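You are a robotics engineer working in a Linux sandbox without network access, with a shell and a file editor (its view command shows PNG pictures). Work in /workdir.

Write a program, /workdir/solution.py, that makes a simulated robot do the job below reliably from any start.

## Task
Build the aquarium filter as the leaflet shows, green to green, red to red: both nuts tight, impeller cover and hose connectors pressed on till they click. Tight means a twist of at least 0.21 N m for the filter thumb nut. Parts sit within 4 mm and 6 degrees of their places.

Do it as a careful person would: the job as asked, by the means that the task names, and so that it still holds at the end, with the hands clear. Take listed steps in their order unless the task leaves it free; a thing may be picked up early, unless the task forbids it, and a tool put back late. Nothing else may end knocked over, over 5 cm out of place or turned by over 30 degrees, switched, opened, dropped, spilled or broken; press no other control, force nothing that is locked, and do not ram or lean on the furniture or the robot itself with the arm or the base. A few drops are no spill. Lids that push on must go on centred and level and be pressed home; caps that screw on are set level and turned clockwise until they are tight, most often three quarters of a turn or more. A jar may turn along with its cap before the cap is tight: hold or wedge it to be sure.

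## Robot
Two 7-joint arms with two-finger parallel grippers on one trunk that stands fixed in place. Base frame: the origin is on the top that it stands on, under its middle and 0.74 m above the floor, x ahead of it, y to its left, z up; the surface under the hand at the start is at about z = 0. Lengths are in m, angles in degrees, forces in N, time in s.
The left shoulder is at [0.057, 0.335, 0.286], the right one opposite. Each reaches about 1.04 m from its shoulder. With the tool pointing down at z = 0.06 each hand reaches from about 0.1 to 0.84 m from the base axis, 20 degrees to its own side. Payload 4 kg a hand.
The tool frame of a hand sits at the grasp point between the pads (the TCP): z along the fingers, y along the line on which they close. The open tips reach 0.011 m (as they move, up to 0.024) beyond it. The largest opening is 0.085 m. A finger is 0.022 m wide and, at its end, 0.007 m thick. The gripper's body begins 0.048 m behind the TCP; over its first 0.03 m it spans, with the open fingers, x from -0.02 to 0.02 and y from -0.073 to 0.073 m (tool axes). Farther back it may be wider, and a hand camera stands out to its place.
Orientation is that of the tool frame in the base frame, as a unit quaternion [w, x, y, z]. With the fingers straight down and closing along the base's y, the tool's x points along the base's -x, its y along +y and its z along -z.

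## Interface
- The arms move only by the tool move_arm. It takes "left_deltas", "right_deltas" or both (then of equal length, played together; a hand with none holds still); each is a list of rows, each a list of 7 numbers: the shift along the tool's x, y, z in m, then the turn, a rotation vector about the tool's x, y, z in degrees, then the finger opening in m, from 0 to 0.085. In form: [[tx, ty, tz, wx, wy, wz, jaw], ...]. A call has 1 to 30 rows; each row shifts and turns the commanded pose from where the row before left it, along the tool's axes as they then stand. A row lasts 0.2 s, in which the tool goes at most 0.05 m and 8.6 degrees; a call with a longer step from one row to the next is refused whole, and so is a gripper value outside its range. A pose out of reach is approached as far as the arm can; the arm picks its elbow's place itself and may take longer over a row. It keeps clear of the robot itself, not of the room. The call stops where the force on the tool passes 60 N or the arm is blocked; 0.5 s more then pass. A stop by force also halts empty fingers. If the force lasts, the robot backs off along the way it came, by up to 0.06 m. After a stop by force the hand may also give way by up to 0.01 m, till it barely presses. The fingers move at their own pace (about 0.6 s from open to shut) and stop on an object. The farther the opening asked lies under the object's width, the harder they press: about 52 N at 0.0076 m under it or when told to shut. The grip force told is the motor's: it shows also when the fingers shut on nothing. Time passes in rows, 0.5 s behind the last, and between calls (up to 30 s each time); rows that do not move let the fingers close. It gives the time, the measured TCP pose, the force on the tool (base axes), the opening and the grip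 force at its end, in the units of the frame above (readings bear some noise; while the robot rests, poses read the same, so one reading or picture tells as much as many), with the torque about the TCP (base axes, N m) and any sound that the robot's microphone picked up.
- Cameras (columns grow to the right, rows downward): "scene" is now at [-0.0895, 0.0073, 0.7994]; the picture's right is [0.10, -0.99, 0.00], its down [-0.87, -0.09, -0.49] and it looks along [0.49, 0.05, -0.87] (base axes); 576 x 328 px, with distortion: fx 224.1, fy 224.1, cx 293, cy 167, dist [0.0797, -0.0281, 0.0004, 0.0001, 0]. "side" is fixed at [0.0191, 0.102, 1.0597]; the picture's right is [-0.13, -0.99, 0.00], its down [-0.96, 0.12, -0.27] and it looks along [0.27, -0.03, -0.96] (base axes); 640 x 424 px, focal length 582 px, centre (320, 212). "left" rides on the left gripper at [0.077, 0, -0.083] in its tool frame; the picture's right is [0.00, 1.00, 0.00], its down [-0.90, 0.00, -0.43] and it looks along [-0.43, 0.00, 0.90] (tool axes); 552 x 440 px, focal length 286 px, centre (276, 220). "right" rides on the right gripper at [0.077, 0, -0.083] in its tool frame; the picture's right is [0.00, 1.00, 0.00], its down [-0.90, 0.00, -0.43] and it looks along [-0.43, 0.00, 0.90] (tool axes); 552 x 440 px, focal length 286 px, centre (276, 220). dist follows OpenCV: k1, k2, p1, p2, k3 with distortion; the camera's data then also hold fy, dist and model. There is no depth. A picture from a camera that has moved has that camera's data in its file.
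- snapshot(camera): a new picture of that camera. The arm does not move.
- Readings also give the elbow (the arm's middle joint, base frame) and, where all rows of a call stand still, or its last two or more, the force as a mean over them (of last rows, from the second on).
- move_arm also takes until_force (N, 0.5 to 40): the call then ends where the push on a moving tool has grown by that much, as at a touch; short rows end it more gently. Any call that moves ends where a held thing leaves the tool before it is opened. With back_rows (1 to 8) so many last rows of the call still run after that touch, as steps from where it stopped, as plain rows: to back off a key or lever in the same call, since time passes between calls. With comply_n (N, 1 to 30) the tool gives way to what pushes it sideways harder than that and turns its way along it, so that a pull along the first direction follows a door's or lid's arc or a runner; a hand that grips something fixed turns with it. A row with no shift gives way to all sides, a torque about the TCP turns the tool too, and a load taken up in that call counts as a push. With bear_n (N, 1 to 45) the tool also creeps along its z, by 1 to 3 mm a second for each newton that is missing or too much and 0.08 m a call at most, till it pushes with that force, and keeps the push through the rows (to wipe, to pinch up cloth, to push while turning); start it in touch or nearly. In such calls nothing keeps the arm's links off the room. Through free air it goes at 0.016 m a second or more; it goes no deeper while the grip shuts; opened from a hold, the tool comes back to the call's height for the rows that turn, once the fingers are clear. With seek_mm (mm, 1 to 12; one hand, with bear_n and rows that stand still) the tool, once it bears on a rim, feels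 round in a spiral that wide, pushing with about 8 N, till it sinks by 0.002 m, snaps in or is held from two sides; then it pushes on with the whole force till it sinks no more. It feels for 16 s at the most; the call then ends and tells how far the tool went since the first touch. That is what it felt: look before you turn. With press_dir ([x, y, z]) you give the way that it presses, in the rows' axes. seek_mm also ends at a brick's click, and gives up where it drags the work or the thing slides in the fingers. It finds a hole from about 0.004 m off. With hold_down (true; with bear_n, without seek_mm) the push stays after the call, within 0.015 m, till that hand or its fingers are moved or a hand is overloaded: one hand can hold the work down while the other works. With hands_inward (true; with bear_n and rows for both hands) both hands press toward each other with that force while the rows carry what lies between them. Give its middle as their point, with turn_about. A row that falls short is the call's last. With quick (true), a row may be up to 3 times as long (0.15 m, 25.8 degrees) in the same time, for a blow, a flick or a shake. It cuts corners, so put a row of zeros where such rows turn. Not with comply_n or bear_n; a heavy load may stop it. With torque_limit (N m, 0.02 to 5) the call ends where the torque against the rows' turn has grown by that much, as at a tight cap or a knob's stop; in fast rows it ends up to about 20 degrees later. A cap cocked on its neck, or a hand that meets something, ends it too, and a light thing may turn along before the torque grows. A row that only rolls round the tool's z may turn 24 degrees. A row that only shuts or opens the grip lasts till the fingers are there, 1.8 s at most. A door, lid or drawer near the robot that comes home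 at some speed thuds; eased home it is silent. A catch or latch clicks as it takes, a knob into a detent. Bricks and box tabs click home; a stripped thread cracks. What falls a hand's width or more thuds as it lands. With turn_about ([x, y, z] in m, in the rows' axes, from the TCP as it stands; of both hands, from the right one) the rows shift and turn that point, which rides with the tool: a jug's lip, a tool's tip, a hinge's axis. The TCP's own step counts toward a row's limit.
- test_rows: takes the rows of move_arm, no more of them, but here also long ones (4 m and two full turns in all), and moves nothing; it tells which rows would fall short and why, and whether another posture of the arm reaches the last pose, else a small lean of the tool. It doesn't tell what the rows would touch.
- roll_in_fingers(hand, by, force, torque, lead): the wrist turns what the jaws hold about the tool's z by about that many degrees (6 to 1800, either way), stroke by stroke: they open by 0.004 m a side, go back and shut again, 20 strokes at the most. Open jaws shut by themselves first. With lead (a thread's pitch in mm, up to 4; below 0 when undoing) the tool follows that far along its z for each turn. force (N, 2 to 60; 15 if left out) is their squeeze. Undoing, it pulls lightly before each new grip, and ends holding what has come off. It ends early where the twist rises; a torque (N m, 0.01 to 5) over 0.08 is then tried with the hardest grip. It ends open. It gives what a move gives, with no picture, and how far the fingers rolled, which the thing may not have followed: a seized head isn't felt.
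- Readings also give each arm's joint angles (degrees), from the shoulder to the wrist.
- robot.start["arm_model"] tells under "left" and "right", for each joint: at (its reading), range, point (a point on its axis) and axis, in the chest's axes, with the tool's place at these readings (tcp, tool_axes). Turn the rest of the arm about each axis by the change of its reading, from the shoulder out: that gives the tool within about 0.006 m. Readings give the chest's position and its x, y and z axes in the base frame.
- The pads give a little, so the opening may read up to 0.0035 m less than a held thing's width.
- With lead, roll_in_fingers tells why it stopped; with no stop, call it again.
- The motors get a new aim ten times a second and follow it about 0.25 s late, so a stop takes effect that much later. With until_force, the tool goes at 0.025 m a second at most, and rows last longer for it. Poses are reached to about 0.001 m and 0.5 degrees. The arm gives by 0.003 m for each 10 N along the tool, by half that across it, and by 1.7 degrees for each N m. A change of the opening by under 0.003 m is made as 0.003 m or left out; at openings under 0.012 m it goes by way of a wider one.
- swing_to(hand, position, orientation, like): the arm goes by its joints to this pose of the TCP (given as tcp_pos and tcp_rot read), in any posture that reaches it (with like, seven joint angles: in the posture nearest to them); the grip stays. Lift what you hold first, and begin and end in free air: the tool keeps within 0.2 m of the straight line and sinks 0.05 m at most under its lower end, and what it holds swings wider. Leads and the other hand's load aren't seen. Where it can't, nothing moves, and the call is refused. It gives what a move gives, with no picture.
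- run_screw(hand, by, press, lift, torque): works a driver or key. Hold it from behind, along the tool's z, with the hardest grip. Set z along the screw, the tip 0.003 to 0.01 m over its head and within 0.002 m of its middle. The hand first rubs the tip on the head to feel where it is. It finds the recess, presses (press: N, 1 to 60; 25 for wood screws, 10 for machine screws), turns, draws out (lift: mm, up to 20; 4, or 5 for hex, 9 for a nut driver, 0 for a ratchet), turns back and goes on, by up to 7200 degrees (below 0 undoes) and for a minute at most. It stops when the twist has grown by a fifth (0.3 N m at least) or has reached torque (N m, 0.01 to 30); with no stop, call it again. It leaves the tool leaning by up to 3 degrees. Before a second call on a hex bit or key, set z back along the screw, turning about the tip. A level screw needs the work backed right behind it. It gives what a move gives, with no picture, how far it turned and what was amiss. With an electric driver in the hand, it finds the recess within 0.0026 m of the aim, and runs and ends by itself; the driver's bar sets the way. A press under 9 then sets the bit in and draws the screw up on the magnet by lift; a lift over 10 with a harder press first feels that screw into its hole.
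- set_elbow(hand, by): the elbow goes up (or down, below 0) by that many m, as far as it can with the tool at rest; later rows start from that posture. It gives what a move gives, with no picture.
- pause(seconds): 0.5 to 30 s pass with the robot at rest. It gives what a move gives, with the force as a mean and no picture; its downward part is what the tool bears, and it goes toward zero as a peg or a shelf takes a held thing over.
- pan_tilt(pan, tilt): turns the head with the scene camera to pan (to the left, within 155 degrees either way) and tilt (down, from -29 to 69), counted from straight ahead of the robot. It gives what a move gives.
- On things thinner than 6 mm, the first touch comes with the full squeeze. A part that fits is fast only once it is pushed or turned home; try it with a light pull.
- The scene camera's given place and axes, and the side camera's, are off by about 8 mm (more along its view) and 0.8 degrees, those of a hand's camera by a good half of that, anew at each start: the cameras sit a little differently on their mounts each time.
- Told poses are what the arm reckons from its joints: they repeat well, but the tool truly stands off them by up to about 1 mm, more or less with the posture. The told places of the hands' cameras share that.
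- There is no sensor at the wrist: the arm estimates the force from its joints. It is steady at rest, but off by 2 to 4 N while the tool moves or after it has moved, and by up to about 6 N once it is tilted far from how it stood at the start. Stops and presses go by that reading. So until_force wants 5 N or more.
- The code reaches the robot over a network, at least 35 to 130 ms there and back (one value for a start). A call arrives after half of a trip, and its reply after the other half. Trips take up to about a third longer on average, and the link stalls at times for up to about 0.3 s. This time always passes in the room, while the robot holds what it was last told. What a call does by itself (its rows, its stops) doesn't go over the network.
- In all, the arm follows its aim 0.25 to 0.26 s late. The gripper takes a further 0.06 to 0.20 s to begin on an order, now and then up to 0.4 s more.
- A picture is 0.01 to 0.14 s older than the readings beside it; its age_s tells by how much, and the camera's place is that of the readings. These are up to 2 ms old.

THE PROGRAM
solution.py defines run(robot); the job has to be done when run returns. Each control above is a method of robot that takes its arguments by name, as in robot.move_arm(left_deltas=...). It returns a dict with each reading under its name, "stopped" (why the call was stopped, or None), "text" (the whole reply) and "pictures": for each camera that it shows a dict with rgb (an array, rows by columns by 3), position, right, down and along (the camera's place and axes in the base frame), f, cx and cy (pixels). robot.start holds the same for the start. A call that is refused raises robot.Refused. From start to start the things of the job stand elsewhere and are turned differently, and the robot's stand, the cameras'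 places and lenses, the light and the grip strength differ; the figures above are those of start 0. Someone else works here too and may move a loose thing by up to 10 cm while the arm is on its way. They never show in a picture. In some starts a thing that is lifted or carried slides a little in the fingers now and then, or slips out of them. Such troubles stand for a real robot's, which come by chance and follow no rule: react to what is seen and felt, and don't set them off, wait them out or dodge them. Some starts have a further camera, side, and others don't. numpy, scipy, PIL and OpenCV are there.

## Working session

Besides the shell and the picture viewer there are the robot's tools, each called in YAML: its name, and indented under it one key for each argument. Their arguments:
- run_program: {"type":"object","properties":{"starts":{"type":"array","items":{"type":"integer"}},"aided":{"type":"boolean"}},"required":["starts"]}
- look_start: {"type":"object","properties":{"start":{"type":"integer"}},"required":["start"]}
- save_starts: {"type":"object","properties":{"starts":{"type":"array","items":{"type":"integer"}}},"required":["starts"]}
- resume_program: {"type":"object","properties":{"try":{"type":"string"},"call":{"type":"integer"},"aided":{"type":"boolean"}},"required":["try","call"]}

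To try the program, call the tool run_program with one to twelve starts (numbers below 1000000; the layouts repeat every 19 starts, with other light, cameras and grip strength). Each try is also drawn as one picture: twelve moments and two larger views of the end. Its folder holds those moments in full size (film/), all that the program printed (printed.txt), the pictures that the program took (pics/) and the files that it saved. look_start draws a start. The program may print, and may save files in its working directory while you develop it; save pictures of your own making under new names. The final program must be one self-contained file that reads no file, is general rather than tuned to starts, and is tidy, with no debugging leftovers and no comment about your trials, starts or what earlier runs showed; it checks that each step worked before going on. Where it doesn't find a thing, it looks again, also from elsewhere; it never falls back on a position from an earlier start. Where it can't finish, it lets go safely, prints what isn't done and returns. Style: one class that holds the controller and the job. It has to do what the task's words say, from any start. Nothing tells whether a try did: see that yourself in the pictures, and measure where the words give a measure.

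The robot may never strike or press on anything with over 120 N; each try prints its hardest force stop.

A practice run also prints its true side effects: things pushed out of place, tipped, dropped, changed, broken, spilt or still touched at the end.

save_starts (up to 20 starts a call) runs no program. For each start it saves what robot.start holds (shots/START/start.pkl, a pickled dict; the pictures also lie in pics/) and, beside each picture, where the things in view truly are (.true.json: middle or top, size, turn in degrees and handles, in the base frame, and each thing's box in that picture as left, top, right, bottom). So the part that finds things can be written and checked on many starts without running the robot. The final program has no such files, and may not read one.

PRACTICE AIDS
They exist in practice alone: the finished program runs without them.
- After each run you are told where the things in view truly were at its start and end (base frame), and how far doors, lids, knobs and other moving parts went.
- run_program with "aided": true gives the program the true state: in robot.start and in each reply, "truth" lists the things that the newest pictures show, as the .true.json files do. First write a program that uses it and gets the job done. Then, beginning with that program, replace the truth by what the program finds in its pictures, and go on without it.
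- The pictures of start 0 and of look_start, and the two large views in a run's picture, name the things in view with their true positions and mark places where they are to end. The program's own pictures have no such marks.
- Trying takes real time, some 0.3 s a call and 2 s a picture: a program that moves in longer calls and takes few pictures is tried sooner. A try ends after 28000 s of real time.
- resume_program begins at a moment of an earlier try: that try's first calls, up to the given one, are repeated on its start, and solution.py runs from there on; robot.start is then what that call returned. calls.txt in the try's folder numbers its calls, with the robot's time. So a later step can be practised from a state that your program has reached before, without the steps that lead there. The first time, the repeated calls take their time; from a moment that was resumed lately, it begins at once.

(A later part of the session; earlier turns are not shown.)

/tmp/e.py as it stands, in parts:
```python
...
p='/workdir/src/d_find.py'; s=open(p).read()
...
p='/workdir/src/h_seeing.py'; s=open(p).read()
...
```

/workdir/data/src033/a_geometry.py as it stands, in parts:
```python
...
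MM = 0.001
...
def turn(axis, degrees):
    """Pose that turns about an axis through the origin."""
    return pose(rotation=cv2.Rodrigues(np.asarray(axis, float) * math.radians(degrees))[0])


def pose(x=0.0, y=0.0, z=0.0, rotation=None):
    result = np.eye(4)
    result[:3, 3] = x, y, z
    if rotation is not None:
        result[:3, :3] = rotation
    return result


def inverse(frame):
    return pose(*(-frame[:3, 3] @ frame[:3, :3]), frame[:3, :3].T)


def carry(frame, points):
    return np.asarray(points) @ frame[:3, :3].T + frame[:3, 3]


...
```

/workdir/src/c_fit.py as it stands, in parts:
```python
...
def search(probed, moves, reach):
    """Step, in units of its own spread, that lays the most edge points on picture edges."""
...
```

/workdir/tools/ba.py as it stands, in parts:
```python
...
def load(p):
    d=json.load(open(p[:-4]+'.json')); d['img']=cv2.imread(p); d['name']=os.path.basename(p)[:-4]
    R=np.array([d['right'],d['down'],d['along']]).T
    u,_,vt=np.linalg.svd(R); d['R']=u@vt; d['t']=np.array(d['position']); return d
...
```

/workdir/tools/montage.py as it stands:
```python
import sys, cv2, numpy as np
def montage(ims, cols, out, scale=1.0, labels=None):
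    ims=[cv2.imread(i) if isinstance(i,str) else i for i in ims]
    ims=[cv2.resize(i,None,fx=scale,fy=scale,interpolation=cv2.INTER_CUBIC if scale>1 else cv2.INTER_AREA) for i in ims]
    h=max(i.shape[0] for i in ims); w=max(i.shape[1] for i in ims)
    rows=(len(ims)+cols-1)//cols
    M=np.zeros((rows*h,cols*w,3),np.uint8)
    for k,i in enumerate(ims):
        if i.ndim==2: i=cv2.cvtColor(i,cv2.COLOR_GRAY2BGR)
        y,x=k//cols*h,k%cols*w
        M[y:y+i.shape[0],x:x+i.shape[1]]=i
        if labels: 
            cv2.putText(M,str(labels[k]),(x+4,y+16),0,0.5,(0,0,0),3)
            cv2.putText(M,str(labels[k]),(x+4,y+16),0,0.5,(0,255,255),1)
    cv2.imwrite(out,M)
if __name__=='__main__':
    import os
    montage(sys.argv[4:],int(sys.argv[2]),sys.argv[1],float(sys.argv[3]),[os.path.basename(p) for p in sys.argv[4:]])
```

View /workdir/runs/033_start1018/film.png

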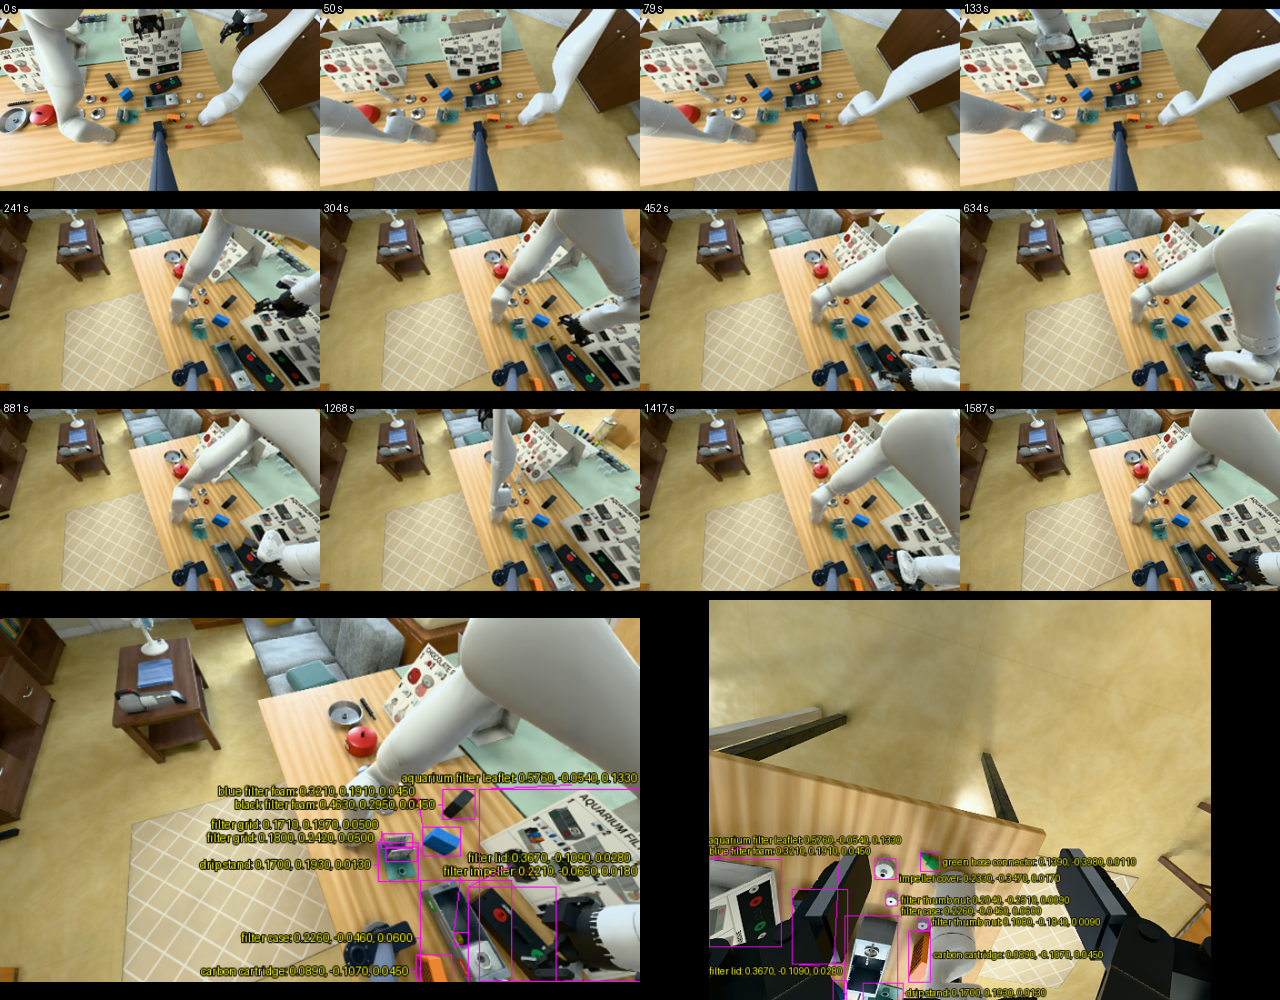

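```bash
cd /workdir; ls runs/033_start1018; ls runs/033_start1018/pics | wc -l; sed -n 60,150p runs/033_start1018/calls.txt | cut -c1-200
```

```text
calls.txt
film
film.png
pics
printed.txt
solution.py
254
60 188.2 s swing_to
61 192.3 s move_arm
62 193.3 s pause
63 193.4 s snapshot
64 196.1 s move_arm
65 197.1 s pause
66 197.2 s snapshot
67 198.3 s move_arm
68 200.1 s move_arm
69 201.2 s move_arm
70 203.0 s move_arm
71 203.3 s test_rows
72 207.9 s move_arm
73 214.5 s move_arm
74 220.8 s move_arm
75 222.3 s move_arm
76 223.5 s move_arm
77 224.8 s move_arm
78 225.9 s move_arm
79 230.7 s swing_to
80 231.7 s pause
81 231.8 s snapshot
82 241.0 s swing_to
83 242.1 s pause
84 242.1 s snapshot
85 247.2 s swing_to
86 248.2 s pause
87 248.3 s snapshot
88 257.1 s swing_to
89 258.2 s pause
90 258.3 s snapshot
91 272.4 s swing_to
92 275.7 s move_arm
93 276.8 s pause
94 276.8 s snapshot
95 278.0 s move_arm
96 288.1 s swing_to
97 291.4 s move_arm
98 292.5 s pause
99 292.5 s snapshot
100 293.5 s move_arm
101 298.8 s swing_to
102 302.1 s move_arm
103 303.1 s pause
104 303.2 s snapshot
105 304.2 s move_arm
106 314.3 s swing_to
107 317.6 s move_arm
108 318.6 s pause
109 318.7 s snapshot
110 328.5 s move_arm
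111 338.2 s swing_to
112 341.6 s move_arm
113 342.6 s pause
114 342.7 s snapshot
115 345.4 s move_arm
116 346.5 s pause
117 346.5 s snapshot
118 347.6 s move_arm
119 349.4 s move_arm
120 350.4 s move_arm
121 352.1 s move_arm
122 353.2 s pause
123 353.3 s snapshot
124 353.5 s test_rows
125 357.2 s move_arm
126 358.8 s pause
127 359.9 s move_arm
128 361.1 s move_arm
129 363.0 s swing_to
130 364.0 s pause
131 364.1 s snapshot
132 372.7 s swing_to
133 373.8 s pause
134 373.8 s snapshot
135 386.7 s swing_to
136 387.8 s pause
137 387.8 s snapshot
138 397.1 s swing_to
139 398.2 s pause
140 398.2 s snapshot
141 416.0 s swing_to
142 419.4 s move_arm
143 420.5 s pause
144 420.6 s snapshot
145 421.8 s move_arm
146 431.8 s swing_to
147 435.2 s move_arm
148 436.3 s pause
149 436.3 s snapshot
150 437.5 s move_arm
```

```bash
cd /workdir && ls runs/033_start1018/pics | grep png | tr '\n' ' ' | cut -c1-1500; cat runs/033_start1018/printed.txt; sed -n 150,480p runs/033_start1018/calls.txt | awk '{printf "%s:%s ", $1, substr($4,1,2)}' | fold -w 250
```

```text
000_left.png 000_right.png 000_scene.png 000_side.png 008_right.png 012_right.png 016_right.png 020_right.png 023_right.png 027_right.png 031_right.png 035_right.png 039_right.png 044_left.png 048_left.png 052_left.png 056_left.png 059_left.png 063_left.png 066_left.png 070_left.png 074_left.png 081_left.png 084_left.png 102_left.png 106_left.png 109_left.png 113_left.png 118_left.png 124_left.png 129_left.png 135_left.png 141_left.png 145_left.png 151_left.png 159_left.png 163_left.png 166_left.png 170_left.png 175_left.png 180_left.png 186_left.png 191_left.png 198_left.png 201_left.png 205_left.png 208_left.png 212_left.png 218_left.png 223_left.png 228_left.png 236_right.png 239_right.png 242_right.png 246_right.png 249_right.png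 252_right.png 255_right.png 258_right.png 261_right.png 266_left.png 269_left.png 272_left.png 275_left.png 278_left.png 281_left.png 284_left.png 288_left.png 291_left.png 296_left.png 301_left.png 306_left.png 312_left.png 319_left.png 322_left.png 325_left.png 328_left.png 332_left.png 338_left.png 343_left.png 348_left.png 355_left.png 358_left.png 361_left.png 364_left.png 369_left.png 374_left.png 379_left.png 384_left.png 391_left.png 394_left.png 397_left.png 400_left.png 404_left.png 410_left.png 415_left.png 420_left.png 429_right.png 432_right.png 435_right.png 438_right.png 441_right.png 444_right.png 447_right.png 450_right.png 453_right.png 457_left.png 461_left.png 464_left.png 467_left.png 470_left.png 473_left.png 476_left.png 47
Stopped: no hand can take the impeller. Not fitted: impeller, cover, grid, grid, carbon cartridge, blue foam, black foam, lid, nut, nut, red connector, green connector.
150:mo 151:sw 152:mo 153:pa 154:sn 155:mo 156:sw 157:mo 158:pa 159:sn 160:pa 161:mo 162:mo 163:sw 164:pa 165:sn 166:sw 167:pa 168:sn 169:sw 170:pa 171:sn 172:sw 173:pa 174:sn 175:sw 176:mo 177:pa 178:sn 179:mo 180:sw 181:mo 182:pa 183:sn 184:mo 185:s
w 186:mo 187:pa 188:sn 189:mo 190:sw 191:mo 192:pa 193:sn 194:pa 195:mo 196:mo 197:sw 198:sw 199:pa 200:sn 201:sw 202:pa 203:sn 204:sw 205:pa 206:sn 207:sw 208:pa 209:sn 210:sw 211:pa 212:sn 213:sw 214:pa 215:sn 216:sw 217:pa 218:sn 219:sw 220:pa 221
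:sn 222:sw 223:pa 224:sn 225:sw 226:sw 227:pa 228:sn 229:sw 230:pa 231:sn 232:sw 233:pa 234:sn 235:sw 236:pa 237:sn 238:sw 239:pa 240:sn 241:sw 242:pa 243:sn 244:sw 245:pa 246:sn 247:sw 248:pa 249:sn 250:sw 251:pa 252:sn 253:sw 254:mo 255:pa 256:sn 2
57:mo 258:sw 259:mo 260:pa 261:sn 262:mo 263:sw 264:mo 265:pa 266:sn 267:mo 268:sw 269:mo 270:pa 271:sn 272:pa 273:mo 274:mo 275:sw 276:pa 277:sn 278:sw 279:pa 280:sn 281:sw 282:pa 283:sn 284:sw 285:pa 286:sn 287:sw 288:mo 289:pa 290:sn 291:mo 292:sw
 293:mo 294:pa 295:sn 296:mo 297:sw 298:mo 299:pa 300:sn 301:mo 302:sw 303:mo 304:pa 305:sn 306:pa 307:mo 308:mo 309:sw 310:pa 311:sn 312:sw 313:pa 314:sn 315:sw 316:pa 317:sn 318:sw 319:pa 320:sn 321:sw 322:mo 323:pa 324:sn 325:mo 326:sw 327:mo 328:
pa 329:sn 330:mo 331:sw 332:mo 333:pa 334:sn 335:mo 336:sw 337:mo 338:pa 339:sn 340:pa 341:mo 342:mo 343:sw 344:pa 345:sn 346:sw 347:pa 348:sn 349:sw 350:pa 351:sn 352:sw 353:pa 354:sn 355:sw 356:mo 357:pa 358:sn 359:mo 360:sw 361:mo 362:pa 363:sn 36
4:mo 365:sw 366:mo 367:pa 368:sn 369:mo 370:sw 371:mo 372:pa 373:sn 374:pa 375:mo 376:mo 377:mo 378:sw 379:sw 380:pa 381:sn 382:sw 383:pa 384:sn 385:sw 386:pa 387:sn 388:sw 389:pa 390:sn 391:sw 392:pa 393:sn 394:sw 395:pa 396:sn 397:sw 398:pa 399:sn 
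400:sw 401:pa 402:sn 403:sw 404:pa 405:sn 406:sw 407:sw 408:pa 409:sn 410:sw 411:pa 412:sn 413:sw 414:pa 415:sn 416:sw 417:pa 418:sn 419:sw 420:pa 421:sn 422:sw 423:pa 424:sn 425:sw 426:pa 427:sn 428:sw 429:pa 430:sn 431:sw 432:pa 433:sn 434:sw 435:p
a 436:sn 437:sw 438:pa 439:sn 440:sw 441:pa 442:sn 443:sw 444:pa 445:sn 446:pa 447:mo 448:mo 449:sw 450:pa 451:sn 452:sw 453:pa 454:sn 455:sw 456:pa 457:sn 458:sw 459:pa 460:sn 461:sw 462:pa 463:sn 464:sw 465:pa 466:sn 467:sw 468:pa 469:sn 470:sw 471
:pa 472:sn 473:mo 
```

```bash
cd /workdir && cat > tools/pics.py <<'E'
import sys,glob,cv2,numpy as np
run,cols,scale=sys.argv[1],int(sys.argv[2]),float(sys.argv[3])
ims=[]
for n in sys.argv[4:]:
    f=glob.glob(f'/workdir/runs/{run}/pics/{int(n):03d}_*.png')[0]
    im=cv2.resize(cv2.imread(f),None,fx=scale,fy=scale,interpolation=cv2.INTER_AREA); cv2.putText(im,n,(4,16),0,0.6,(0,0,255),2); ims.append(im)
while len(ims)%cols: ims.append(0*ims[0])
cv2.imwrite('/workdir/view/a.png',np.vstack([np.hstack(ims[i:i+cols]) for i in range(0,len(ims),cols)]))
E
python3 tools/pics.py 033_start1018 4 0.7 81 84 102 106 118 129 141 145 151 159 175 186
```

```text
(no output)
```

View /workdir/view/a.png

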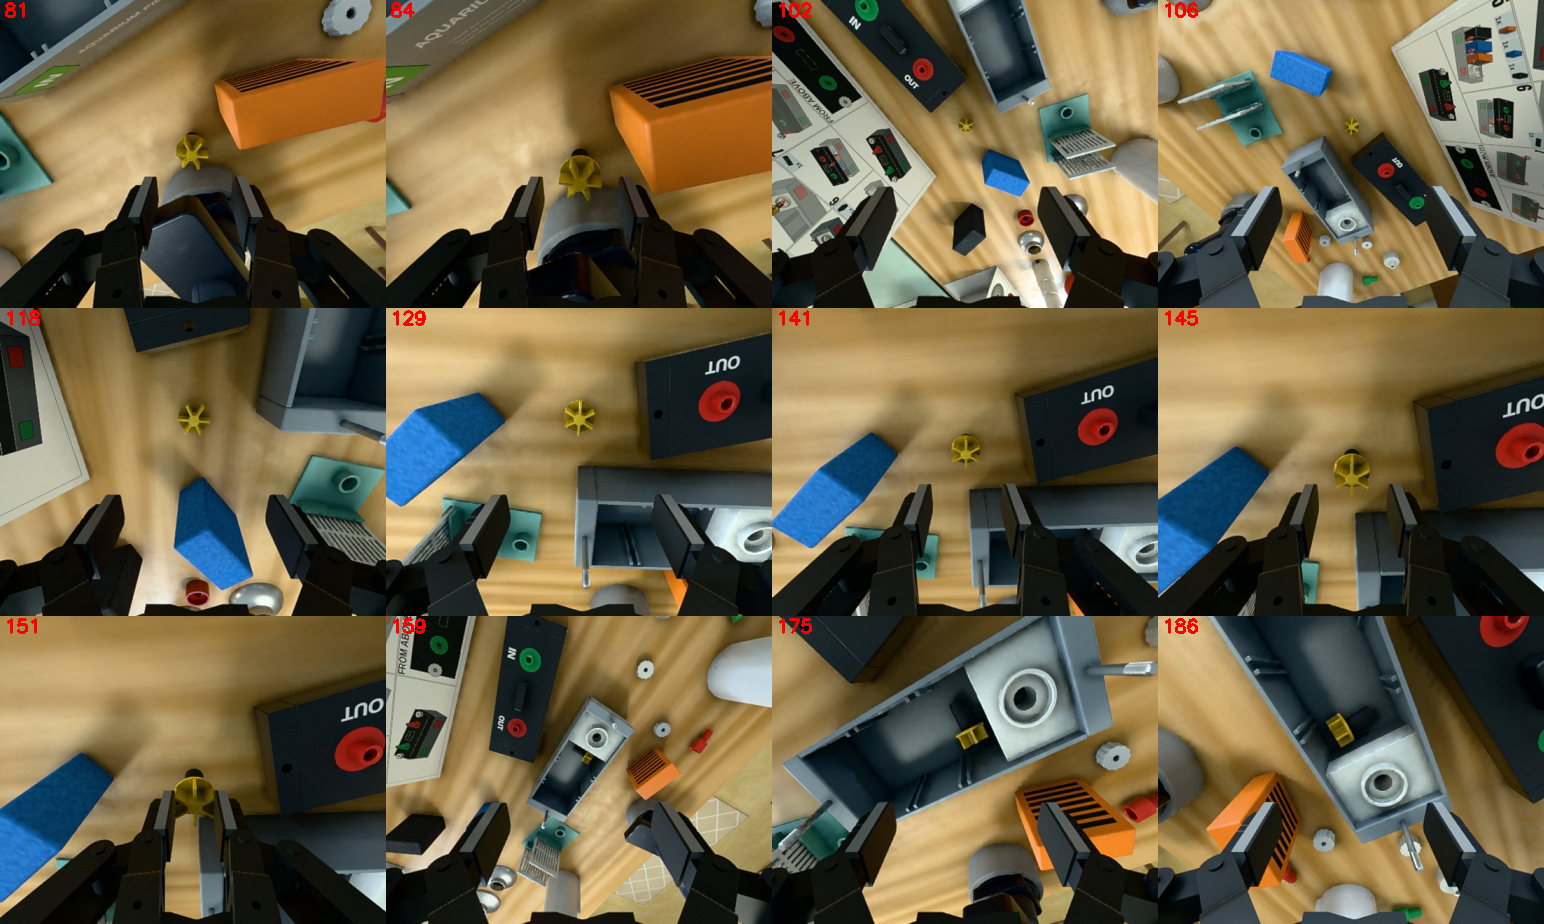

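```bash
cd /workdir && cat tools/ov.sh; cat tools/foam.py | head -30; for r in runs/03[012]_*; do echo "$(basename $r) $(grep -h 'confirm blue' $r/log.txt | tail -1 | cut -c18-90) | $(grep -h FINAL $r/log.txt $r/printed.txt | head -1 | grep -o 'blue[^;]*' | cut -c1-50)"; done
```

```text
#!/bin/bash
# overview of runs: ov.sh 021
for d in /workdir/runs/$1*; do echo "## $(basename $d) $(tail -1 $d/log.txt | cut -c1-4) $(grep -oE '#[0-9]+ t[0-9]+' $d/log.txt | tail -1)"; grep -E "^(SETBACK|Traceback)" $d/log.txt | cut -c1-130; grep ^FINAL $d/log.txt | sed -E "s,(impel|grid|carbo|blue |black|lid|nut|cover)\([^)]*t[0-2]\) ?,,g"; done
import re,glob,sys
for f in sorted(glob.glob('/workdir/runs/0*/log.txt')):
    run=f.split('/')[-2]
    if run[:3] not in sys.argv[1:]: continue
    s='';on=False
    for l in open(f):
        if l.startswith('pick'): on='foam' in l and 'fits' in l; st=0; s+=(' | '+l.split()[1][:3]+l.split('lean ')[1].split()[0].strip('0')) if on else ''
        if l.startswith(('SETBACK','DROP')) and on: s+=' X'; on=False
        if not on: continue
        if "'jaw': 58.7" in l and st==0: st=1; s+=' '+'/'.join(re.search(r'gap (\S+) (\d+)N',l).groups())
        m=re.match(r'load .* change \(\S+ \S+ (\S+) .*ERR \S+ \S+ (\S+)',l)
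        if m: tot=float(m[1])+(tot if st==2 else 0); st=2; s+=' %.0f'%(tot+float(m[2]))
    print(run.replace('start',''),s)
030_start152   off [1.3 0.7 1.6] leeway 0.0035 tilt 0.9 ERR -0.3 -0.3 1.3 tilt 1/0 | blue (-25.0 0.0 51.0 t0) black(-78.0 -2.0 51.0 t0)
030_start153   off [-0.5 -0.5  0.6] leeway 0.0035 tilt 0.8 ERR -0.0 0.3 0.6 tilt 1/0 | blue (-26.0 -0.5 51.0 t0) black(-78.0 -0.6 51.0 t0
030_start154   off [ 0.3  0.6 -0.3] leeway 0.0035 tilt 1.6 ERR -0.5 -0.0 -0.5 tilt 2/0 | blue (-25.1 0.7 51.0 t0) black(-78.7 0.3 51.0 t0) 
030_start155   off [ 0.4 -0.1  1.5] leeway 0.0035 tilt 1.0 ERR 0.4 0.1 1.2 tilt 1/0 | blue (-24.6 0.2 51.0 t0) black(-77.4 1.2 51.0 t0) 
030_start156   off [-0.6  0.4  0.6] leeway 0.0035 tilt 1.0 ERR -0.2 -0.4 0.3 tilt 1/0 | blue (-26.0 0.5 51.0 t0) black(-78.0 -2.4 51.0 t0)
030_start157   off [ 1.4 -1.2  0.4] leeway 0.0035 tilt 0.5 ERR -0.3 -0.8 0.2 tilt 0/0 | blue (-24.3 -1.0 51.0 t0) black(-79.6 -0.3 51.0 t0
030_start160   off [ 1.1 -1.5 -0.8] leeway 0.0035 tilt 0.7 ERR 0.2 1.2 -0.4 tilt 1/0 | blue (-24.0 -1.5 51.0 t0) black(-78.4 -0.2 51.0 t0
030_start163   off [-0.2 -0.6  0.6] leeway 0.0035 tilt 0.6 ERR 0.5 1.8 0.4 tilt 1/0 | blue (-26.0 -0.8 51.0 t0) black(-78.2 -0.5 51.0 t0
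030_start164   off [-1. -0.  1.] leeway 0.0035 tilt 1.2 ERR -0.2 0.5 0.8 tilt 1/0 | blue (-26.9 0.1 51.0 t0) black(-78.2 1.4 51.0 t0) 
030_start165   off [ 0.5 -0.8 -0.7] leeway 0.0035 tilt 0.6 ERR 0.2 -0.1 -0.3 tilt 1/0 | blue (-24.7 -1.3 51.0 t0) black(-77.8 -2.2 51.0 t0
030_start168   off [-1.3  0.7  1.3] leeway 0.0035 tilt 1.4 ERR -0.7 1.0 1.2 tilt 1/0 | blue (-26.0 0.6 51.0 t0) black(-78.2 0.9 51.0 t0) 
030_start169   off [ 1.5 -1.3  1.5] leeway 0.0035 tilt 1.3 ERR -0.2 1.0 1.3 tilt 1/0 | blue (-23.9 -1.7 51.0 t0) black(-77.1 -1.4 51.0 t0
031_start158   off [-0.7 -0.8  0.5] leeway 0.0035 tilt 1.4 ERR -0.2 -1.2 0.2 tilt 1/0 | blue (-27.0 -1.3 51.0 t0) black(-77.4 -1.4 51.0 t0
031_start159   off [1.2 1.3 0.8] leeway 0.0035 tilt 0.8 ERR -0.8 0.2 0.6 tilt 1/0 | blue (-23.0 1.4 51.0 t0) black(-79.0 -0.6 51.0 t0)
031_start161   off [-0.8  0.4  0.2] leeway 0.0035 tilt 1.4 ERR -0.1 -0.4 -0.1 tilt 1/0 | blue (-26.5 -0.4 51.0 t0) black(-78.4 -1.4 51.0 t0
031_start162   off [-0.9  0.5  0.4] leeway 0.0035 tilt 1.1 ERR -0.4 -1.1 0.2 tilt 1/0 | blue (-27.0 0.5 51.0 t0) black(-79.0 -0.4 51.0 t0)
031_start166   off [2.5 0.1 0.6] leeway 0.0035 tilt 0.8 ERR 0.7 0.5 0.5 tilt 1/0 | blue (-21.0 0.6 51.0 t0) black(-78.0 0.6 51.0 t0) 
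031_start167   off [-1.   0.3  0.5] leeway 0.0035 tilt 0.9 ERR 0.4 1.0 0.4 tilt 1/0 | blue (-26.2 0.3 51.0 t0) black(-77.6 1.9 51.0 t0) 
031_start170   off [-0.  -0.5  0.2] leeway 0.0035 tilt 1.2 ERR -0.4 -0.7 -0.0 tilt 1/0 | blue (-25.3 -0.9 51.0 t0) black(-76.8 -1.7 51.0 t0
031_start173   off [ 0.1 -0.8  0.3] leeway 0.0035 tilt 1.0 ERR -0.5 0.3 -0.0 tilt 1/0 | blue (-27.2 0.0 51.0 t0) black(-77.6 -2.0 51.0 t0)
031_start175   off [-0.9  0.7  0.3] leeway 0.0035 tilt 0.7 ERR 0.4 0.2 0.1 tilt 1/0 | blue (-27.0 1.0 51.0 t0) black(-79.0 -1.0 51.0 t0)
031_start179   off [ 0.4 -0.4  0.2] leeway 0.0035 tilt 0.3 ERR 0.7 0.0 -0.1 tilt 0/0 | blue (-24.5 -0.5 51.0 t0) black(-78.3 1.4 51.0 t0)
031_start182   off [-0.4  0.7  0.1] leeway 0.0035 tilt 1.1 ERR 0.1 -0.1 -0.1 tilt 1/0 | blue (-25.7 0.7 51.0 t0) black(-77.9 0.8 51.0 t0) 
031_start184   off [-0.9 -0.6  0.4] leeway 0.0035 tilt 0.7 ERR -1.1 0.0 -0.2 tilt 1/0 | blue (-26.7 -0.5 51.0 t0) black(-78.6 0.4 51.0 t0)
032_start177   off [-0.5 -0.2  0.1] leeway 0.0035 tilt 0.6 ERR -0.0 -0.0 -0.1 tilt 1/0 | 
032_start180   off [-0.8 -0.2  0.9] leeway 0.0035 tilt 0.7 ERR 0.8 -0.1 0.7 tilt 1/0 | 
032_start181   off [-0.1 -0.3  1.3] leeway 0.0035 tilt 0.5 ERR -0.2 -1.1 1.1 tilt 0/0 | 
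032_start184   off [ 0.4 -0.6  0.9] leeway 0.0035 tilt 0.8 ERR -0.4 -0.7 0.4 tilt 1/0 | 
032_start185  | 
032_start186   off [1.  1.2 0.9] leeway 0.0035 tilt 0.9 ERR -0.5 1.5 0.8 tilt 1/0 | 
032_start192   off [-0.2 -0.1  0.7] leeway 0.0035 tilt 0.9 ERR -0.6 -0.4 0.5 tilt 1/0 | 
032_start198   off [ 0.8 -0.4  1.1] leeway 0.0035 tilt 1.3 ERR -0.4 0.5 0.9 tilt 1/0 | 
```

View /workdir/start0/pics/000_side.png

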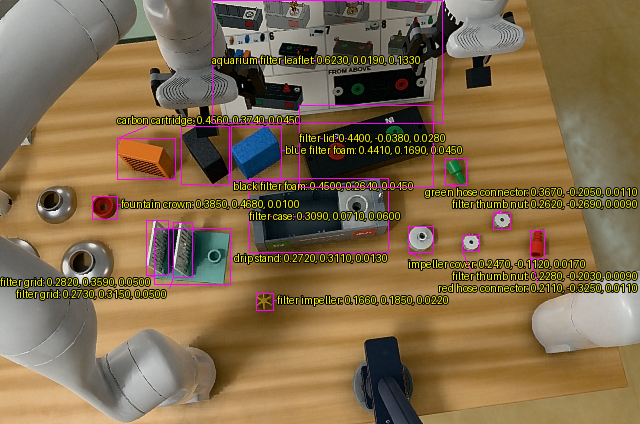

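```bash
cd /workdir; grep -n "pick blue\|confirm blue\|pick black\|confirm black\|pick lid" runs/031_start166/log.txt | cut -c1-100; awk '/pick blue/{p=1} /pick black/{p=0} p' runs/031_start166/log.txt | grep -E "^(load|track|confirm|SETBACK|pick|   at)" | cut -c1-170 | tail -22; sed -n 120,200p dev/trace.py >/dev/null; cd tools; cat > t.py <<'E'
from lib import *
import pickle,glob
V=[v for f in sorted(glob.glob('/workdir/runs/031_start166/views*.pkl')) for v in pickle.load(open(f,'rb'))]
last=None
for v in V:
    T={t['name']:t for t in v['truth'] or []}
    if 'filter case' in T and 'blue filter foam' in T:
        c=T['filter case']; p=carry(inverse(pose(*c['centre'][:2])@turn(Z,c['yaw'])),T['blue filter foam']['centre'])/MM
        s=(tuple(p.round(1)),T['blue filter foam']['tilt'])
        if abs(p[1])<30 and s!=last: print(v['n'],p.round(1),s[1])
        last=s
E
python3 t.py
```

```text
361:pick blue foam right lean 0 fits cost 1.9 cpu 73
407:pick blue foam right lean 0 fits cost 1.5 cpu 79
454:confirm blue foam  off [2.5 0.1 0.6] leeway 0.0035 tilt 0.8 ERR 0.7 0.5 0.5 tilt 1/0
456:pick black foam right lean 45 w39 cost 1.4 cpu 84
489:pick black foam left lean 0 fits cost 1.7 cpu 85
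540:confirm black foam  off [-1.1  0.5  1. ] leeway 0.0035 tilt 1.3 ERR 0.4 -0.0 0.8 tilt 1/0
542:pick lid left lean 0 fits cost 1.3 cpu 90
pick blue foam right lean 0 fits cost 1.9 cpu 73
track blue foam score 0.74 fill 0.99 n 123 (-1.03 0.76 0.05 | -0.01 0.01 -0.15) [147.7 154.4 -0.2 yaw -172.5 tilt 0.0] ERR 0.7 -0.6 -0.4 tilt 0/0 
track blue foam score 0.76 fill 0.99 n 140 (0.36 -0.28 0.04 | -0.01 0.03 -0.09) [147.3 154.6 -0.3 yaw -172.6 tilt 0.0] ERR 0.3 -0.4 -0.5 tilt 0/0 
SETBACK #274 the blue foam does not come up
pick blue foam right lean 0 fits cost 1.5 cpu 79
track blue foam score 0.77 fill 0.99 n 123 (-0.05 -0.58 -0.55 | -0.00 -0.01 -0.07) [147.4 153.5 -0.9 yaw 7.9 tilt 0.1] ERR 0.4 -1.5 -1.1 tilt 0/0 
track blue foam score 0.74 fill 0.99 n 139 (0.18 0.25 -0.33 | -0.00 0.03 -0.14) [147.6 153.8 -0.6 yaw 7.7 tilt 0.1] ERR 0.5 -1.2 -0.8 tilt 0/0 
load blue foam score 0.69 fill 0.92 n 124 tries 1 change (0.17 -0.15 2.61 | 0.02 0.25 -0.09) ERR 0.2 -0.2 0.6 tilt 0/0
load blue foam score 0.79 fill 0.25 n 107 tries 1 change (-0.01 0.13 3.40 | -0.15 0.49 0.13) ERR 0.5 0.0 -0.2 tilt 1/1
track case score 0.72 fill 0.98 n 287 (-0.67 -1.22 0.17 | -0.00 0.02 -0.10) [277.9 -33.2 0.2 yaw -89.9 tilt 0.1] ERR 0.8 -1.2 0.2 tilt 0/0 
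load blue foam score 0.80 fill 0.25 n 107 tries 1 change (0.00 0.02 0.01 | 0.05 0.00 -0.03) ERR -0.2 -0.7 0.6 tilt 0/1
track case score 0.67 fill 0.98 n 292 (-0.15 -0.04 0.22 | 0.01 0.03 0.05) [277.9 -33.0 0.2 yaw -89.9 tilt 0.1] ERR 0.8 -1.1 0.2 tilt 0/0 
   at (1.47 -1.23 95.14 | 0.15 -0.26 -0.45)
   at (1.35 -1.03 83.64 | 0.23 -0.18 -0.45)
   at (2.49 -0.65 5.64 | 0.23 -0.18 -0.45)
   at (2.59 -0.66 4.74 | 0.23 -0.18 -0.45)
   at (1.97 -0.48 0.74 | 0.15 -0.10 -0.45)
track case score 0.65 fill 0.98 n 633 (-0.65 -0.13 0.03 | 0.00 0.03 -0.02) [277.8 -32.4 0.0 yaw -89.9 tilt 0.1] ERR 0.7 -0.4 0.0 tilt 0/0 
confirm blue foam  off [2.5 0.1 0.6] leeway 0.0035 tilt 0.8 ERR 0.7 0.5 0.5 tilt 1/0
319 [-23.   0. 173.] 1
322 [-24.   0. 150.] 1
332 [-22.   0.  51.] 0
466 [-21.   -0.4  51. ] 0
504 [-21.    0.6  51. ] 0
```

```bash
cd /workdir && tail -n +72 dev/trace.py; cat dev/drop2.py; cat dev/resume.py; cat tools/at.py; head -20 tools/lib.py
```

```text
    def note(self, trouble): log('SETBACK #%d' % self.robot.n, trouble); self.setbacks.append('%s #%d: %s' % (self.step, self.robot.n, str(trouble)[:50]))
    def dump(self):
        self.flush(99)
        pickle.dump(dict(start={k: v for k, v in self.robot.start.items() if k != 'pictures'}, parts=[(p.name, p.frame, p.lost) for p in self.parts], clutter=self.clutter, spots=self.spots, table=self.table, cameras=self.cameras), open('state.pkl', 'wb'))
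def run(robot):
    d = Dev(Spy(robot)); d.robot.dev = d
    try: d.build()
    except Exception: log(traceback.format_exc()); print(traceback.format_exc()[-500:])
    try:
        d.robot.snapshot(camera=d.hand); d.robot.snapshot(camera='scene')
        log('FINAL', ' '.join('%s(%.1f %.1f %.1f t%.0f)' % (k[0][:5], *v[:4]) for k, v in d.robot.inside.items()))
    except Exception: log(traceback.format_exc())
    log('END', d.setbacks); print(len(d.setbacks), 'setbacks'); d.dump()
# test harness: lets each part fall over its seat, the filter or another thing, to try the recovery
import random
ONLY = None
class Drop(Dev):
    left = 0
    def line_up(self, seat):
        if self.left <= 0: return super().line_up(seat)
        self.left -= 1; r = self.rng; L = self.load; u = r.random(); S = L.part.sort.size
        if u < 0.25:
            how = 'seat'; self.travel(L.hand, self.over(seat, 0)); self.move(pose(r.gauss(0, 0.002), r.gauss(0, 0.002)) @ self.over(seat, L.part.sort.entry + r.uniform(0.008, 0.04)))
        else:
            for _ in range(20):
                if u < 0.75: how = 'filter'; p = carry(self.filter.frame, [seat[0, 3] + r.uniform(-0.07, 0.07), r.uniform(-0.045 - S / 2, 0.045 + S / 2), 0])
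                else:
                    o = r.choice([q for q in self.standing() if not q.sort.round]); how = o.name; p = carry(o.frame, r.choice(o.sort.skin)) + [r.gauss(0, S / 3), r.gauss(0, S / 3), 0]
                goal = self.over(seat, L.part.sort.entry + 0.02); goal = pose(*(p - carry(goal @ L.hold, L.part.sort.middle))[:2]) @ goal
                goal = pose(*goal[:2, 3]) @ turn(Z, r.gauss(0, 20)) @ pose(*-goal[:2, 3]) @ goal
                if self.convey(goal): break
        jaw = self.jaw[self.hand]; self.set_jaw(L.grip.width + 0.008); self.call('pause', seconds=0.5)
        log('DROP', L.part.name, '#%d' % self.robot.n, '->', (self.tool()[:3, 3] * 1e3).round().tolist(), how); self.glide(raised(self.aim, 0.03)); self.set_jaw(jaw)
        raise RuntimeError('the held thing left the tool')
    def persist(self, step, *a, **k):
        if not a: return super().persist(step, *a, **k)
        self.left = 1 if ONLY is None else ONLY.get(a[0].name, 0)
        if ONLY and not any(p.name in ONLY for p in self.parts): return False
        if super().persist(step, *a, tries=4 + self.left): return True
        log('GIVEUP', a[0].name); self.failed.append(a[0].name)
        if self.load or a[0].name == 'lid': return False
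        self.parts = [p for p in self.parts if p is not a[0]]
        for t in {tuple(t['centre']): t for v in self.views[-8:] for t in v.truth}.values():
            if TRUE.get(t['name']) == a[0].name and not any(np.linalg.norm(carry(p.frame, p.sort.middle) - t['centre']) < 0.01 for p in self.standing()):
                log('LEFT', t); q = carry(inverse(self.filter.frame), t['centre'])
                if abs(q[0]) < 0.14 and abs(q[1]) < 0.07 or a[0].name in ('grid', 'nut'): return False
                self.clutter = np.r_[self.clutter, [[*t['centre'], 0.02]]]
        return True
def run(robot):
    d = Drop(Spy(robot)); d.robot.dev = d; d.failed = []; d.rng = random.Random(int(robot.start['pictures']['scene']['rgb'].sum()))
    try: d.build()
    except Exception: log(traceback.format_exc()); print(traceback.format_exc()[-500:])
    log('END', d.setbacks); print(len(d.setbacks), 'setbacks; gave up', d.failed); d.dump()
def resumed(robot, run, case, done, frames, cls=None):
    st = pickle.load(open('/workdir/runs/%s/state.pkl' % run, 'rb')); robot.start['arm_model'] = st['start']['arm_model']
    d = (cls or Dev)(Spy(robot)); d.robot.dev = d; d.cameras, d.clutter, d.spots = st['cameras'], st['clutter'], st['spots']
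    d.filter.frame, d.filter.lost = pose(case[0] * MM, case[1] * MM) @ turn(Z, case[2]), False
    for name, x, z in LEAFLET[:done]:
        d.filter.sort = with_part(d.filter.sort, KINDS[name], pose(x * MM, 0, z * MM)); k = next(i for i, p in enumerate(d.parts) if p.name == name); del d.parts[k]
    for name, frame in frames:
        p = next(p for p in d.parts if p.name == name and p.lost); p.frame, p.lost = frame, False
    return d
def mm(x, y, z=0, yaw=0, tilt=0): return pose(x * MM, y * MM, z * MM) @ turn(Z, yaw) @ turn(Y, tilt)
# builder in the state of a run at picture n
from st import *
def raw(run):
    for f in sorted(glob.glob(show.folder(run)+'/views[0-9]*.pkl')):
        for d in pickle.load(open(f,'rb')): yield d
def at(run,n):
    st=show.load(run); b=FilterBuilder(Record(start=st['start'])); b.spots,b.cameras=st['spots'],st['cameras']; b.table=st.get('table',b.table)
    d=min(raw(run),key=lambda d:abs(d['n']-n)); b.clutter=d['clutter']; left=list(d['state']); keep=[]; b.hand=d['hand']
    for p in b.parts:
        k=next((k for k,q in enumerate(left) if q[0]==p.name),None)
        if k is not None: _,p.frame,p.lost=left.pop(k); keep.append(p)
    for name,x,z in LEAFLET[:len(b.parts)-len(keep)]: b.filter.sort=with_part(b.filter.sort,KINDS[name],pose(x*MM,0,z*MM))
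    b.parts=keep; b.seat=d['seat']; b.truth=d['truth']; return b
import glob,os,sys,pickle,json
sys.path.insert(0,'/workdir/tools')
from montage import montage
SRC=''.join(open(f).read() for f in sorted(glob.glob('/workdir/src/[a-y]_*.py')))
if open('/workdir/tools/core.py').read()!=SRC: open('/workdir/tools/core.%d'%os.getpid(),'w').write(SRC); os.rename('/workdir/tools/core.%d'%os.getpid(),'/workdir/tools/core.py')
from core import *
import core
def draw(view,items,scale=2,crop=None,gain=1.3,hiders=True):
    im=np.clip(view.image[...,::-1],0,255)/255.; im=(255*im**(1/gain)).astype(np.uint8)
    pts=[]
    for form,frame in items:
        p=probe(form,frame,view,view.hiders if hiders else [],2)
        if p is not None: pts.append((p.pixels,(p.weight*(np.abs(p.offset)<0.8)).max(1)))
    x0,y0,x1,y1=0,0,im.shape[1],im.shape[0]
    if crop and pts:
        a=np.concatenate([p for p,_ in pts]); c=(a.min(0)+a.max(0))/2; h=max(a.max(0)-a.min(0))/2+12
        x0,y0=c-h; scale=crop/(2*h); size=(crop,crop)
    else: size=(int(x1*scale),int(y1*scale))
    im=cv2.warpAffine(im,np.array([[scale,0,-x0*scale],[0,scale,-y0*scale]]),size,flags=cv2.INTER_CUBIC)
    for p,w in pts:
```

```bash
cd /workdir/tools; cat > foam2.py <<'E'
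import re,glob,sys,numpy as np
for name,key,u0 in (('blue foam','blue ',-25.4),('black foam','black',-77.7),('carbon cartridge','carbo',24)):
    R=[]
    for f in sorted(glob.glob('/workdir/runs/0*/log.txt')):
        if f.split('/')[-2][:3] not in sys.argv[1:]: continue
        ats=[];row=None
        for l in open(f):
            if l.startswith('   at'): ats.append([float(x) for x in re.findall(r'-?\d+\.\d+',l)])
            if l.startswith('pick'): ats=[]
            if l.startswith('confirm '+name) and ats: row=[ats[0][0],ats[-1][0],ats[-1][1],float(re.search(r'off \[ *(\S+)',l)[1])]
            m=l.startswith('FINAL') and re.search(key+r'\((\S+) (\S+)',l)
            if m and row: R.append(row+[float(m[1])-u0,float(m[2])])
    R=np.array(R); print(name,len(R),'cols: at_top at_bottom at_v seen true_u true_v'); print(' mean',R.mean(0).round(2),'sd',R.std(0).round(2),'max',abs(R).max(0).round(1))
    print(' resid true-at',(R[:,4]-R[:,1]).std().round(2),abs(R[:,4]-R[:,1]).max().round(1),' true-seen',(R[:,4]-R[:,3]).std().round(2), 'v',(R[:,5]-R[:,2]).std().round(2))
E
python3 foam2.py 026 027 030 031; sed -n '/^pick blue/,/^pick black/p' ../runs/031_start166/log.txt | sed -n '58,92p' | cut -c1-210
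```

```text
blue foam 37 cols: at_top at_bottom at_v seen true_u true_v
 mean [ 0.08  0.75 -0.1   0.03  0.11 -0.29] sd [0.58 1.04 0.63 0.9  1.3  0.83] max [1.5 2.9 2.  2.5 4.4 2.1]
 resid true-at 1.55 3.9  true-seen 0.72 v 1.18
black foam 37 cols: at_top at_bottom at_v seen true_u true_v
 mean [ 0.1   0.34 -0.13 -0.32 -0.35 -0.4 ] sd [0.52 1.   0.81 0.85 0.79 1.29] max [1.4 2.5 2.4 2.3 2.8 2.4]
 resid true-at 1.27 3.7  true-seen 0.74 v 1.41
carbon cartridge 37 cols: at_top at_bottom at_v seen true_u true_v
 mean [-0.01  0.17 -0.04  0.16  0.25 -0.05] sd [0.41 0.57 0.49 0.47 0.71 0.67] max [1.  1.9 1.2 1.  1.2 1.5]
 resid true-at 1.07 3.1  true-seen 0.49 v 0.8
   #310 t649 move_arm r {'until_force': 8, 'rows': 6, 'sum': [0.0, 0.0, 22.0, 0.0, 0.0, 0.0], 'jaw': 85.0} -> [147.0, 153.5, 78.7] F [0.6, 1.1, 2.6] M [-0.45, 0.13, 0.34] gap 85.1 0N   
   #311 t650 move_arm r {'rows': 1, 'sum': [0.0, 0.0, 0.0, 0.0, 0.0, 0.0], 'jaw': 58.7} -> [147.2, 155.3, 82.6] F [0.1, 1.3, 6.7] M [-0.36, -0.14, 0.12] gap 58.8 9N   
   #312 t652 move_arm r {'until_force': 15, 'rows': 6, 'sum': [0.0, 0.0, -30.0, 0.0, 0.0, 0.0], 'jaw': 58.7} -> [147.6, 153.9, 109.2] F [0.3, 1.7, -0.2] M [-0.36, -0.1, 0.34] gap 58.5 6N   
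   #313 t653 pause r {'seconds': 0.5} -> [147.6, 153.8, 108.8] F [0.3, 1.6, -0.2] M [-0.36, -0.11, 0.34] gap 58.5 6N   
   #314 snap right
load blue foam score 0.69 fill 0.92 n 124 tries 1 change (0.17 -0.15 2.61 | 0.02 0.25 -0.09) ERR 0.2 -0.2 0.6 tilt 0/0
   #315 test r 15 every row is in reach
   #316 t659 move_arm r {'rows': 28, 'sum': [-180.4, -38.0, -88.5, 0.0, -0.5, 97.9], 'jaw': 58.7} -> [277.8, -9.7, 198.9] F [0.1, 1.3, 0.7] M [-0.4, -0.1, 0.01] gap 58.5 6N   
convey True cpu 0.0
   #317 t660 move_arm r {'rows': 1, 'sum': [-0.0, -0.2, -15.2, -0.0, -0.0, -0.0], 'jaw': 58.7} -> [277.2, -9.4, 214.0] F [1.0, 1.5, 0.3] M [-0.27, 0.19, 0.19] gap 58.5 6N   
   #318 t661 pause r {'seconds': 0.5} -> [277.0, -9.4, 213.5] F [0.8, 1.5, 0.3] M [-0.33, 0.15, 0.19] gap 58.5 7N   
   #319 snap right
load blue foam score 0.79 fill 0.25 n 107 tries 1 change (-0.01 0.13 3.40 | -0.15 0.49 0.13) ERR 0.5 0.0 -0.2 tilt 1/1
track case score 0.72 fill 0.98 n 287 (-0.67 -1.22 0.17 | -0.00 0.02 -0.10) [277.9 -33.2 0.2 yaw -89.9 tilt 0.1] ERR 0.8 -1.2 0.2 tilt 0/0 
   #320 t664 move_arm r {'until_force': 12, 'rows': 1, 'sum': [0.7, -1.3, 22.6, 0.1, -0.5, -0.0], 'jaw': 58.7} -> [276.3, -9.1, 191.2] F [-0.6, 1.2, 1.9] M [-0.6, -0.12, 0.29] gap 58.5 6N   
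   #321 t665 pause r {'seconds': 0.5} -> [276.1, -8.9, 191.1] F [-0.4, 1.8, 1.4] M [-0.59, -0.07, 0.19] gap 58.5 6N   
   #322 snap right
load blue foam score 0.80 fill 0.25 n 107 tries 1 change (0.00 0.02 0.01 | 0.05 0.00 -0.03) ERR -0.2 -0.7 0.6 tilt 0/1
track case score 0.67 fill 0.98 n 292 (-0.15 -0.04 0.22 | 0.01 0.03 0.05) [277.9 -33.0 0.2 yaw -89.9 tilt 0.1] ERR 0.8 -1.1 0.2 tilt 0/0 
   #323 t666 move_arm r {'rows': 1, 'sum': [0.1, -0.1, 4.0, -0.1, 0.0, -0.0], 'jaw': 58.7} -> [276.1, -8.9, 186.8] F [0.4, 0.5, 1.8] M [-0.14, -0.02, 0.44] gap 58.5 6N   
   at (1.47 -1.23 95.14 | 0.15 -0.26 -0.45)
   #324 t670 move_arm r {'until_force': 6, 'rows': 13, 'sum': [0.2, -0.0, 12.1, 0.0, 0.0, 0.0], 'jaw': 58.7} -> [276.2, -8.9, 175.3] F [1.1, 1.0, 1.6] M [-0.37, 0.15, 0.33] gap 58.5 5N   
   at (1.35 -1.03 83.64 | 0.23 -0.18 -0.45)
   #325 t676 move_arm r {'until_force': 9, 'rows': 27, 'sum': [1.0, -0.0, 78.6, 0.0, 0.0, 0.0], 'jaw': 58.7} -> [276.7, -10.0, 97.3] F [-0.6, 1.3, 1.8] M [-0.36, -0.24, 0.45] gap 58.5 6N   
   at (2.49 -0.65 5.64 | 0.23 -0.18 -0.45)
   #326 t676 move_arm r {'until_force': 9, 'rows': 1, 'sum': [0.0, -0.0, 0.6, 0.0, 0.0, 0.0], 'jaw': 58.7} -> [276.7, -10.1, 96.4] F [-0.8, 1.4, 1.4] M [-0.28, -0.19, 0.43] gap 58.5 6N   
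   at (2.59 -0.66 4.74 | 0.23 -0.18 -0.45)
   #327 t679 move_arm r {'until_force': 6, 'rows': 9, 'sum': [0.1, -0.0, 6.7, 0.0, 0.0, 0.0], 'jaw': 58.7} -> [277.0, -9.6, 92.4] F [-0.4, 0.7, 6.2] M [-0.69, -0.08, 0.39] gap 58.8 8N   
   at (1.97 -0.48 0.74 | 0.15 -0.10 -0.45)
   TRUTH #328 blue filter foam now [0.277, -0.01, 0.051] -90.0 0 was [0.147, 0.155, 0.045]
   #328 t680 move_arm r {'rows': 1, 'sum': [0.0, 0.0, 0.0, 0.0, 0.0, 0.0], 'jaw': 85.0} -> [276.8, -9.8, 92.4] F [-0.4, 1.6, 1.6] M [-0.47, -0.03, 0.29] gap 85.1 0N   
   #329 t682 move_arm r {'rows': 3, 'sum': [-0.4, 0.1, -30.0, 0.0, 0.0, 0.0], 'jaw': 85.0} -> [276.4, -9.6, 120.4] F [-0.6, 1.2, 0.5] M [-0.42, -0.07, 0.18] gap 85.1 0N   
   #330 t682 move_arm r {'rows': 1, 'sum': [-0.4, 0.1, -30.0, 0.0, 0.0, 0.0], 'jaw': 85.0} -> [276.0, -10.0, 150.7] F [-0.1, 1.8, 1.0] M [-0.32, -0.16, 0.16] gap 85.1 0N   
   #331 t683 pause r {'seconds': 0.5} -> [276.2, -9.8, 150.4] F [-0.2, 1.7, 1.4] M [-0.28, -0.09, 0.15] gap 85.1 0N   
   #332 snap right
```

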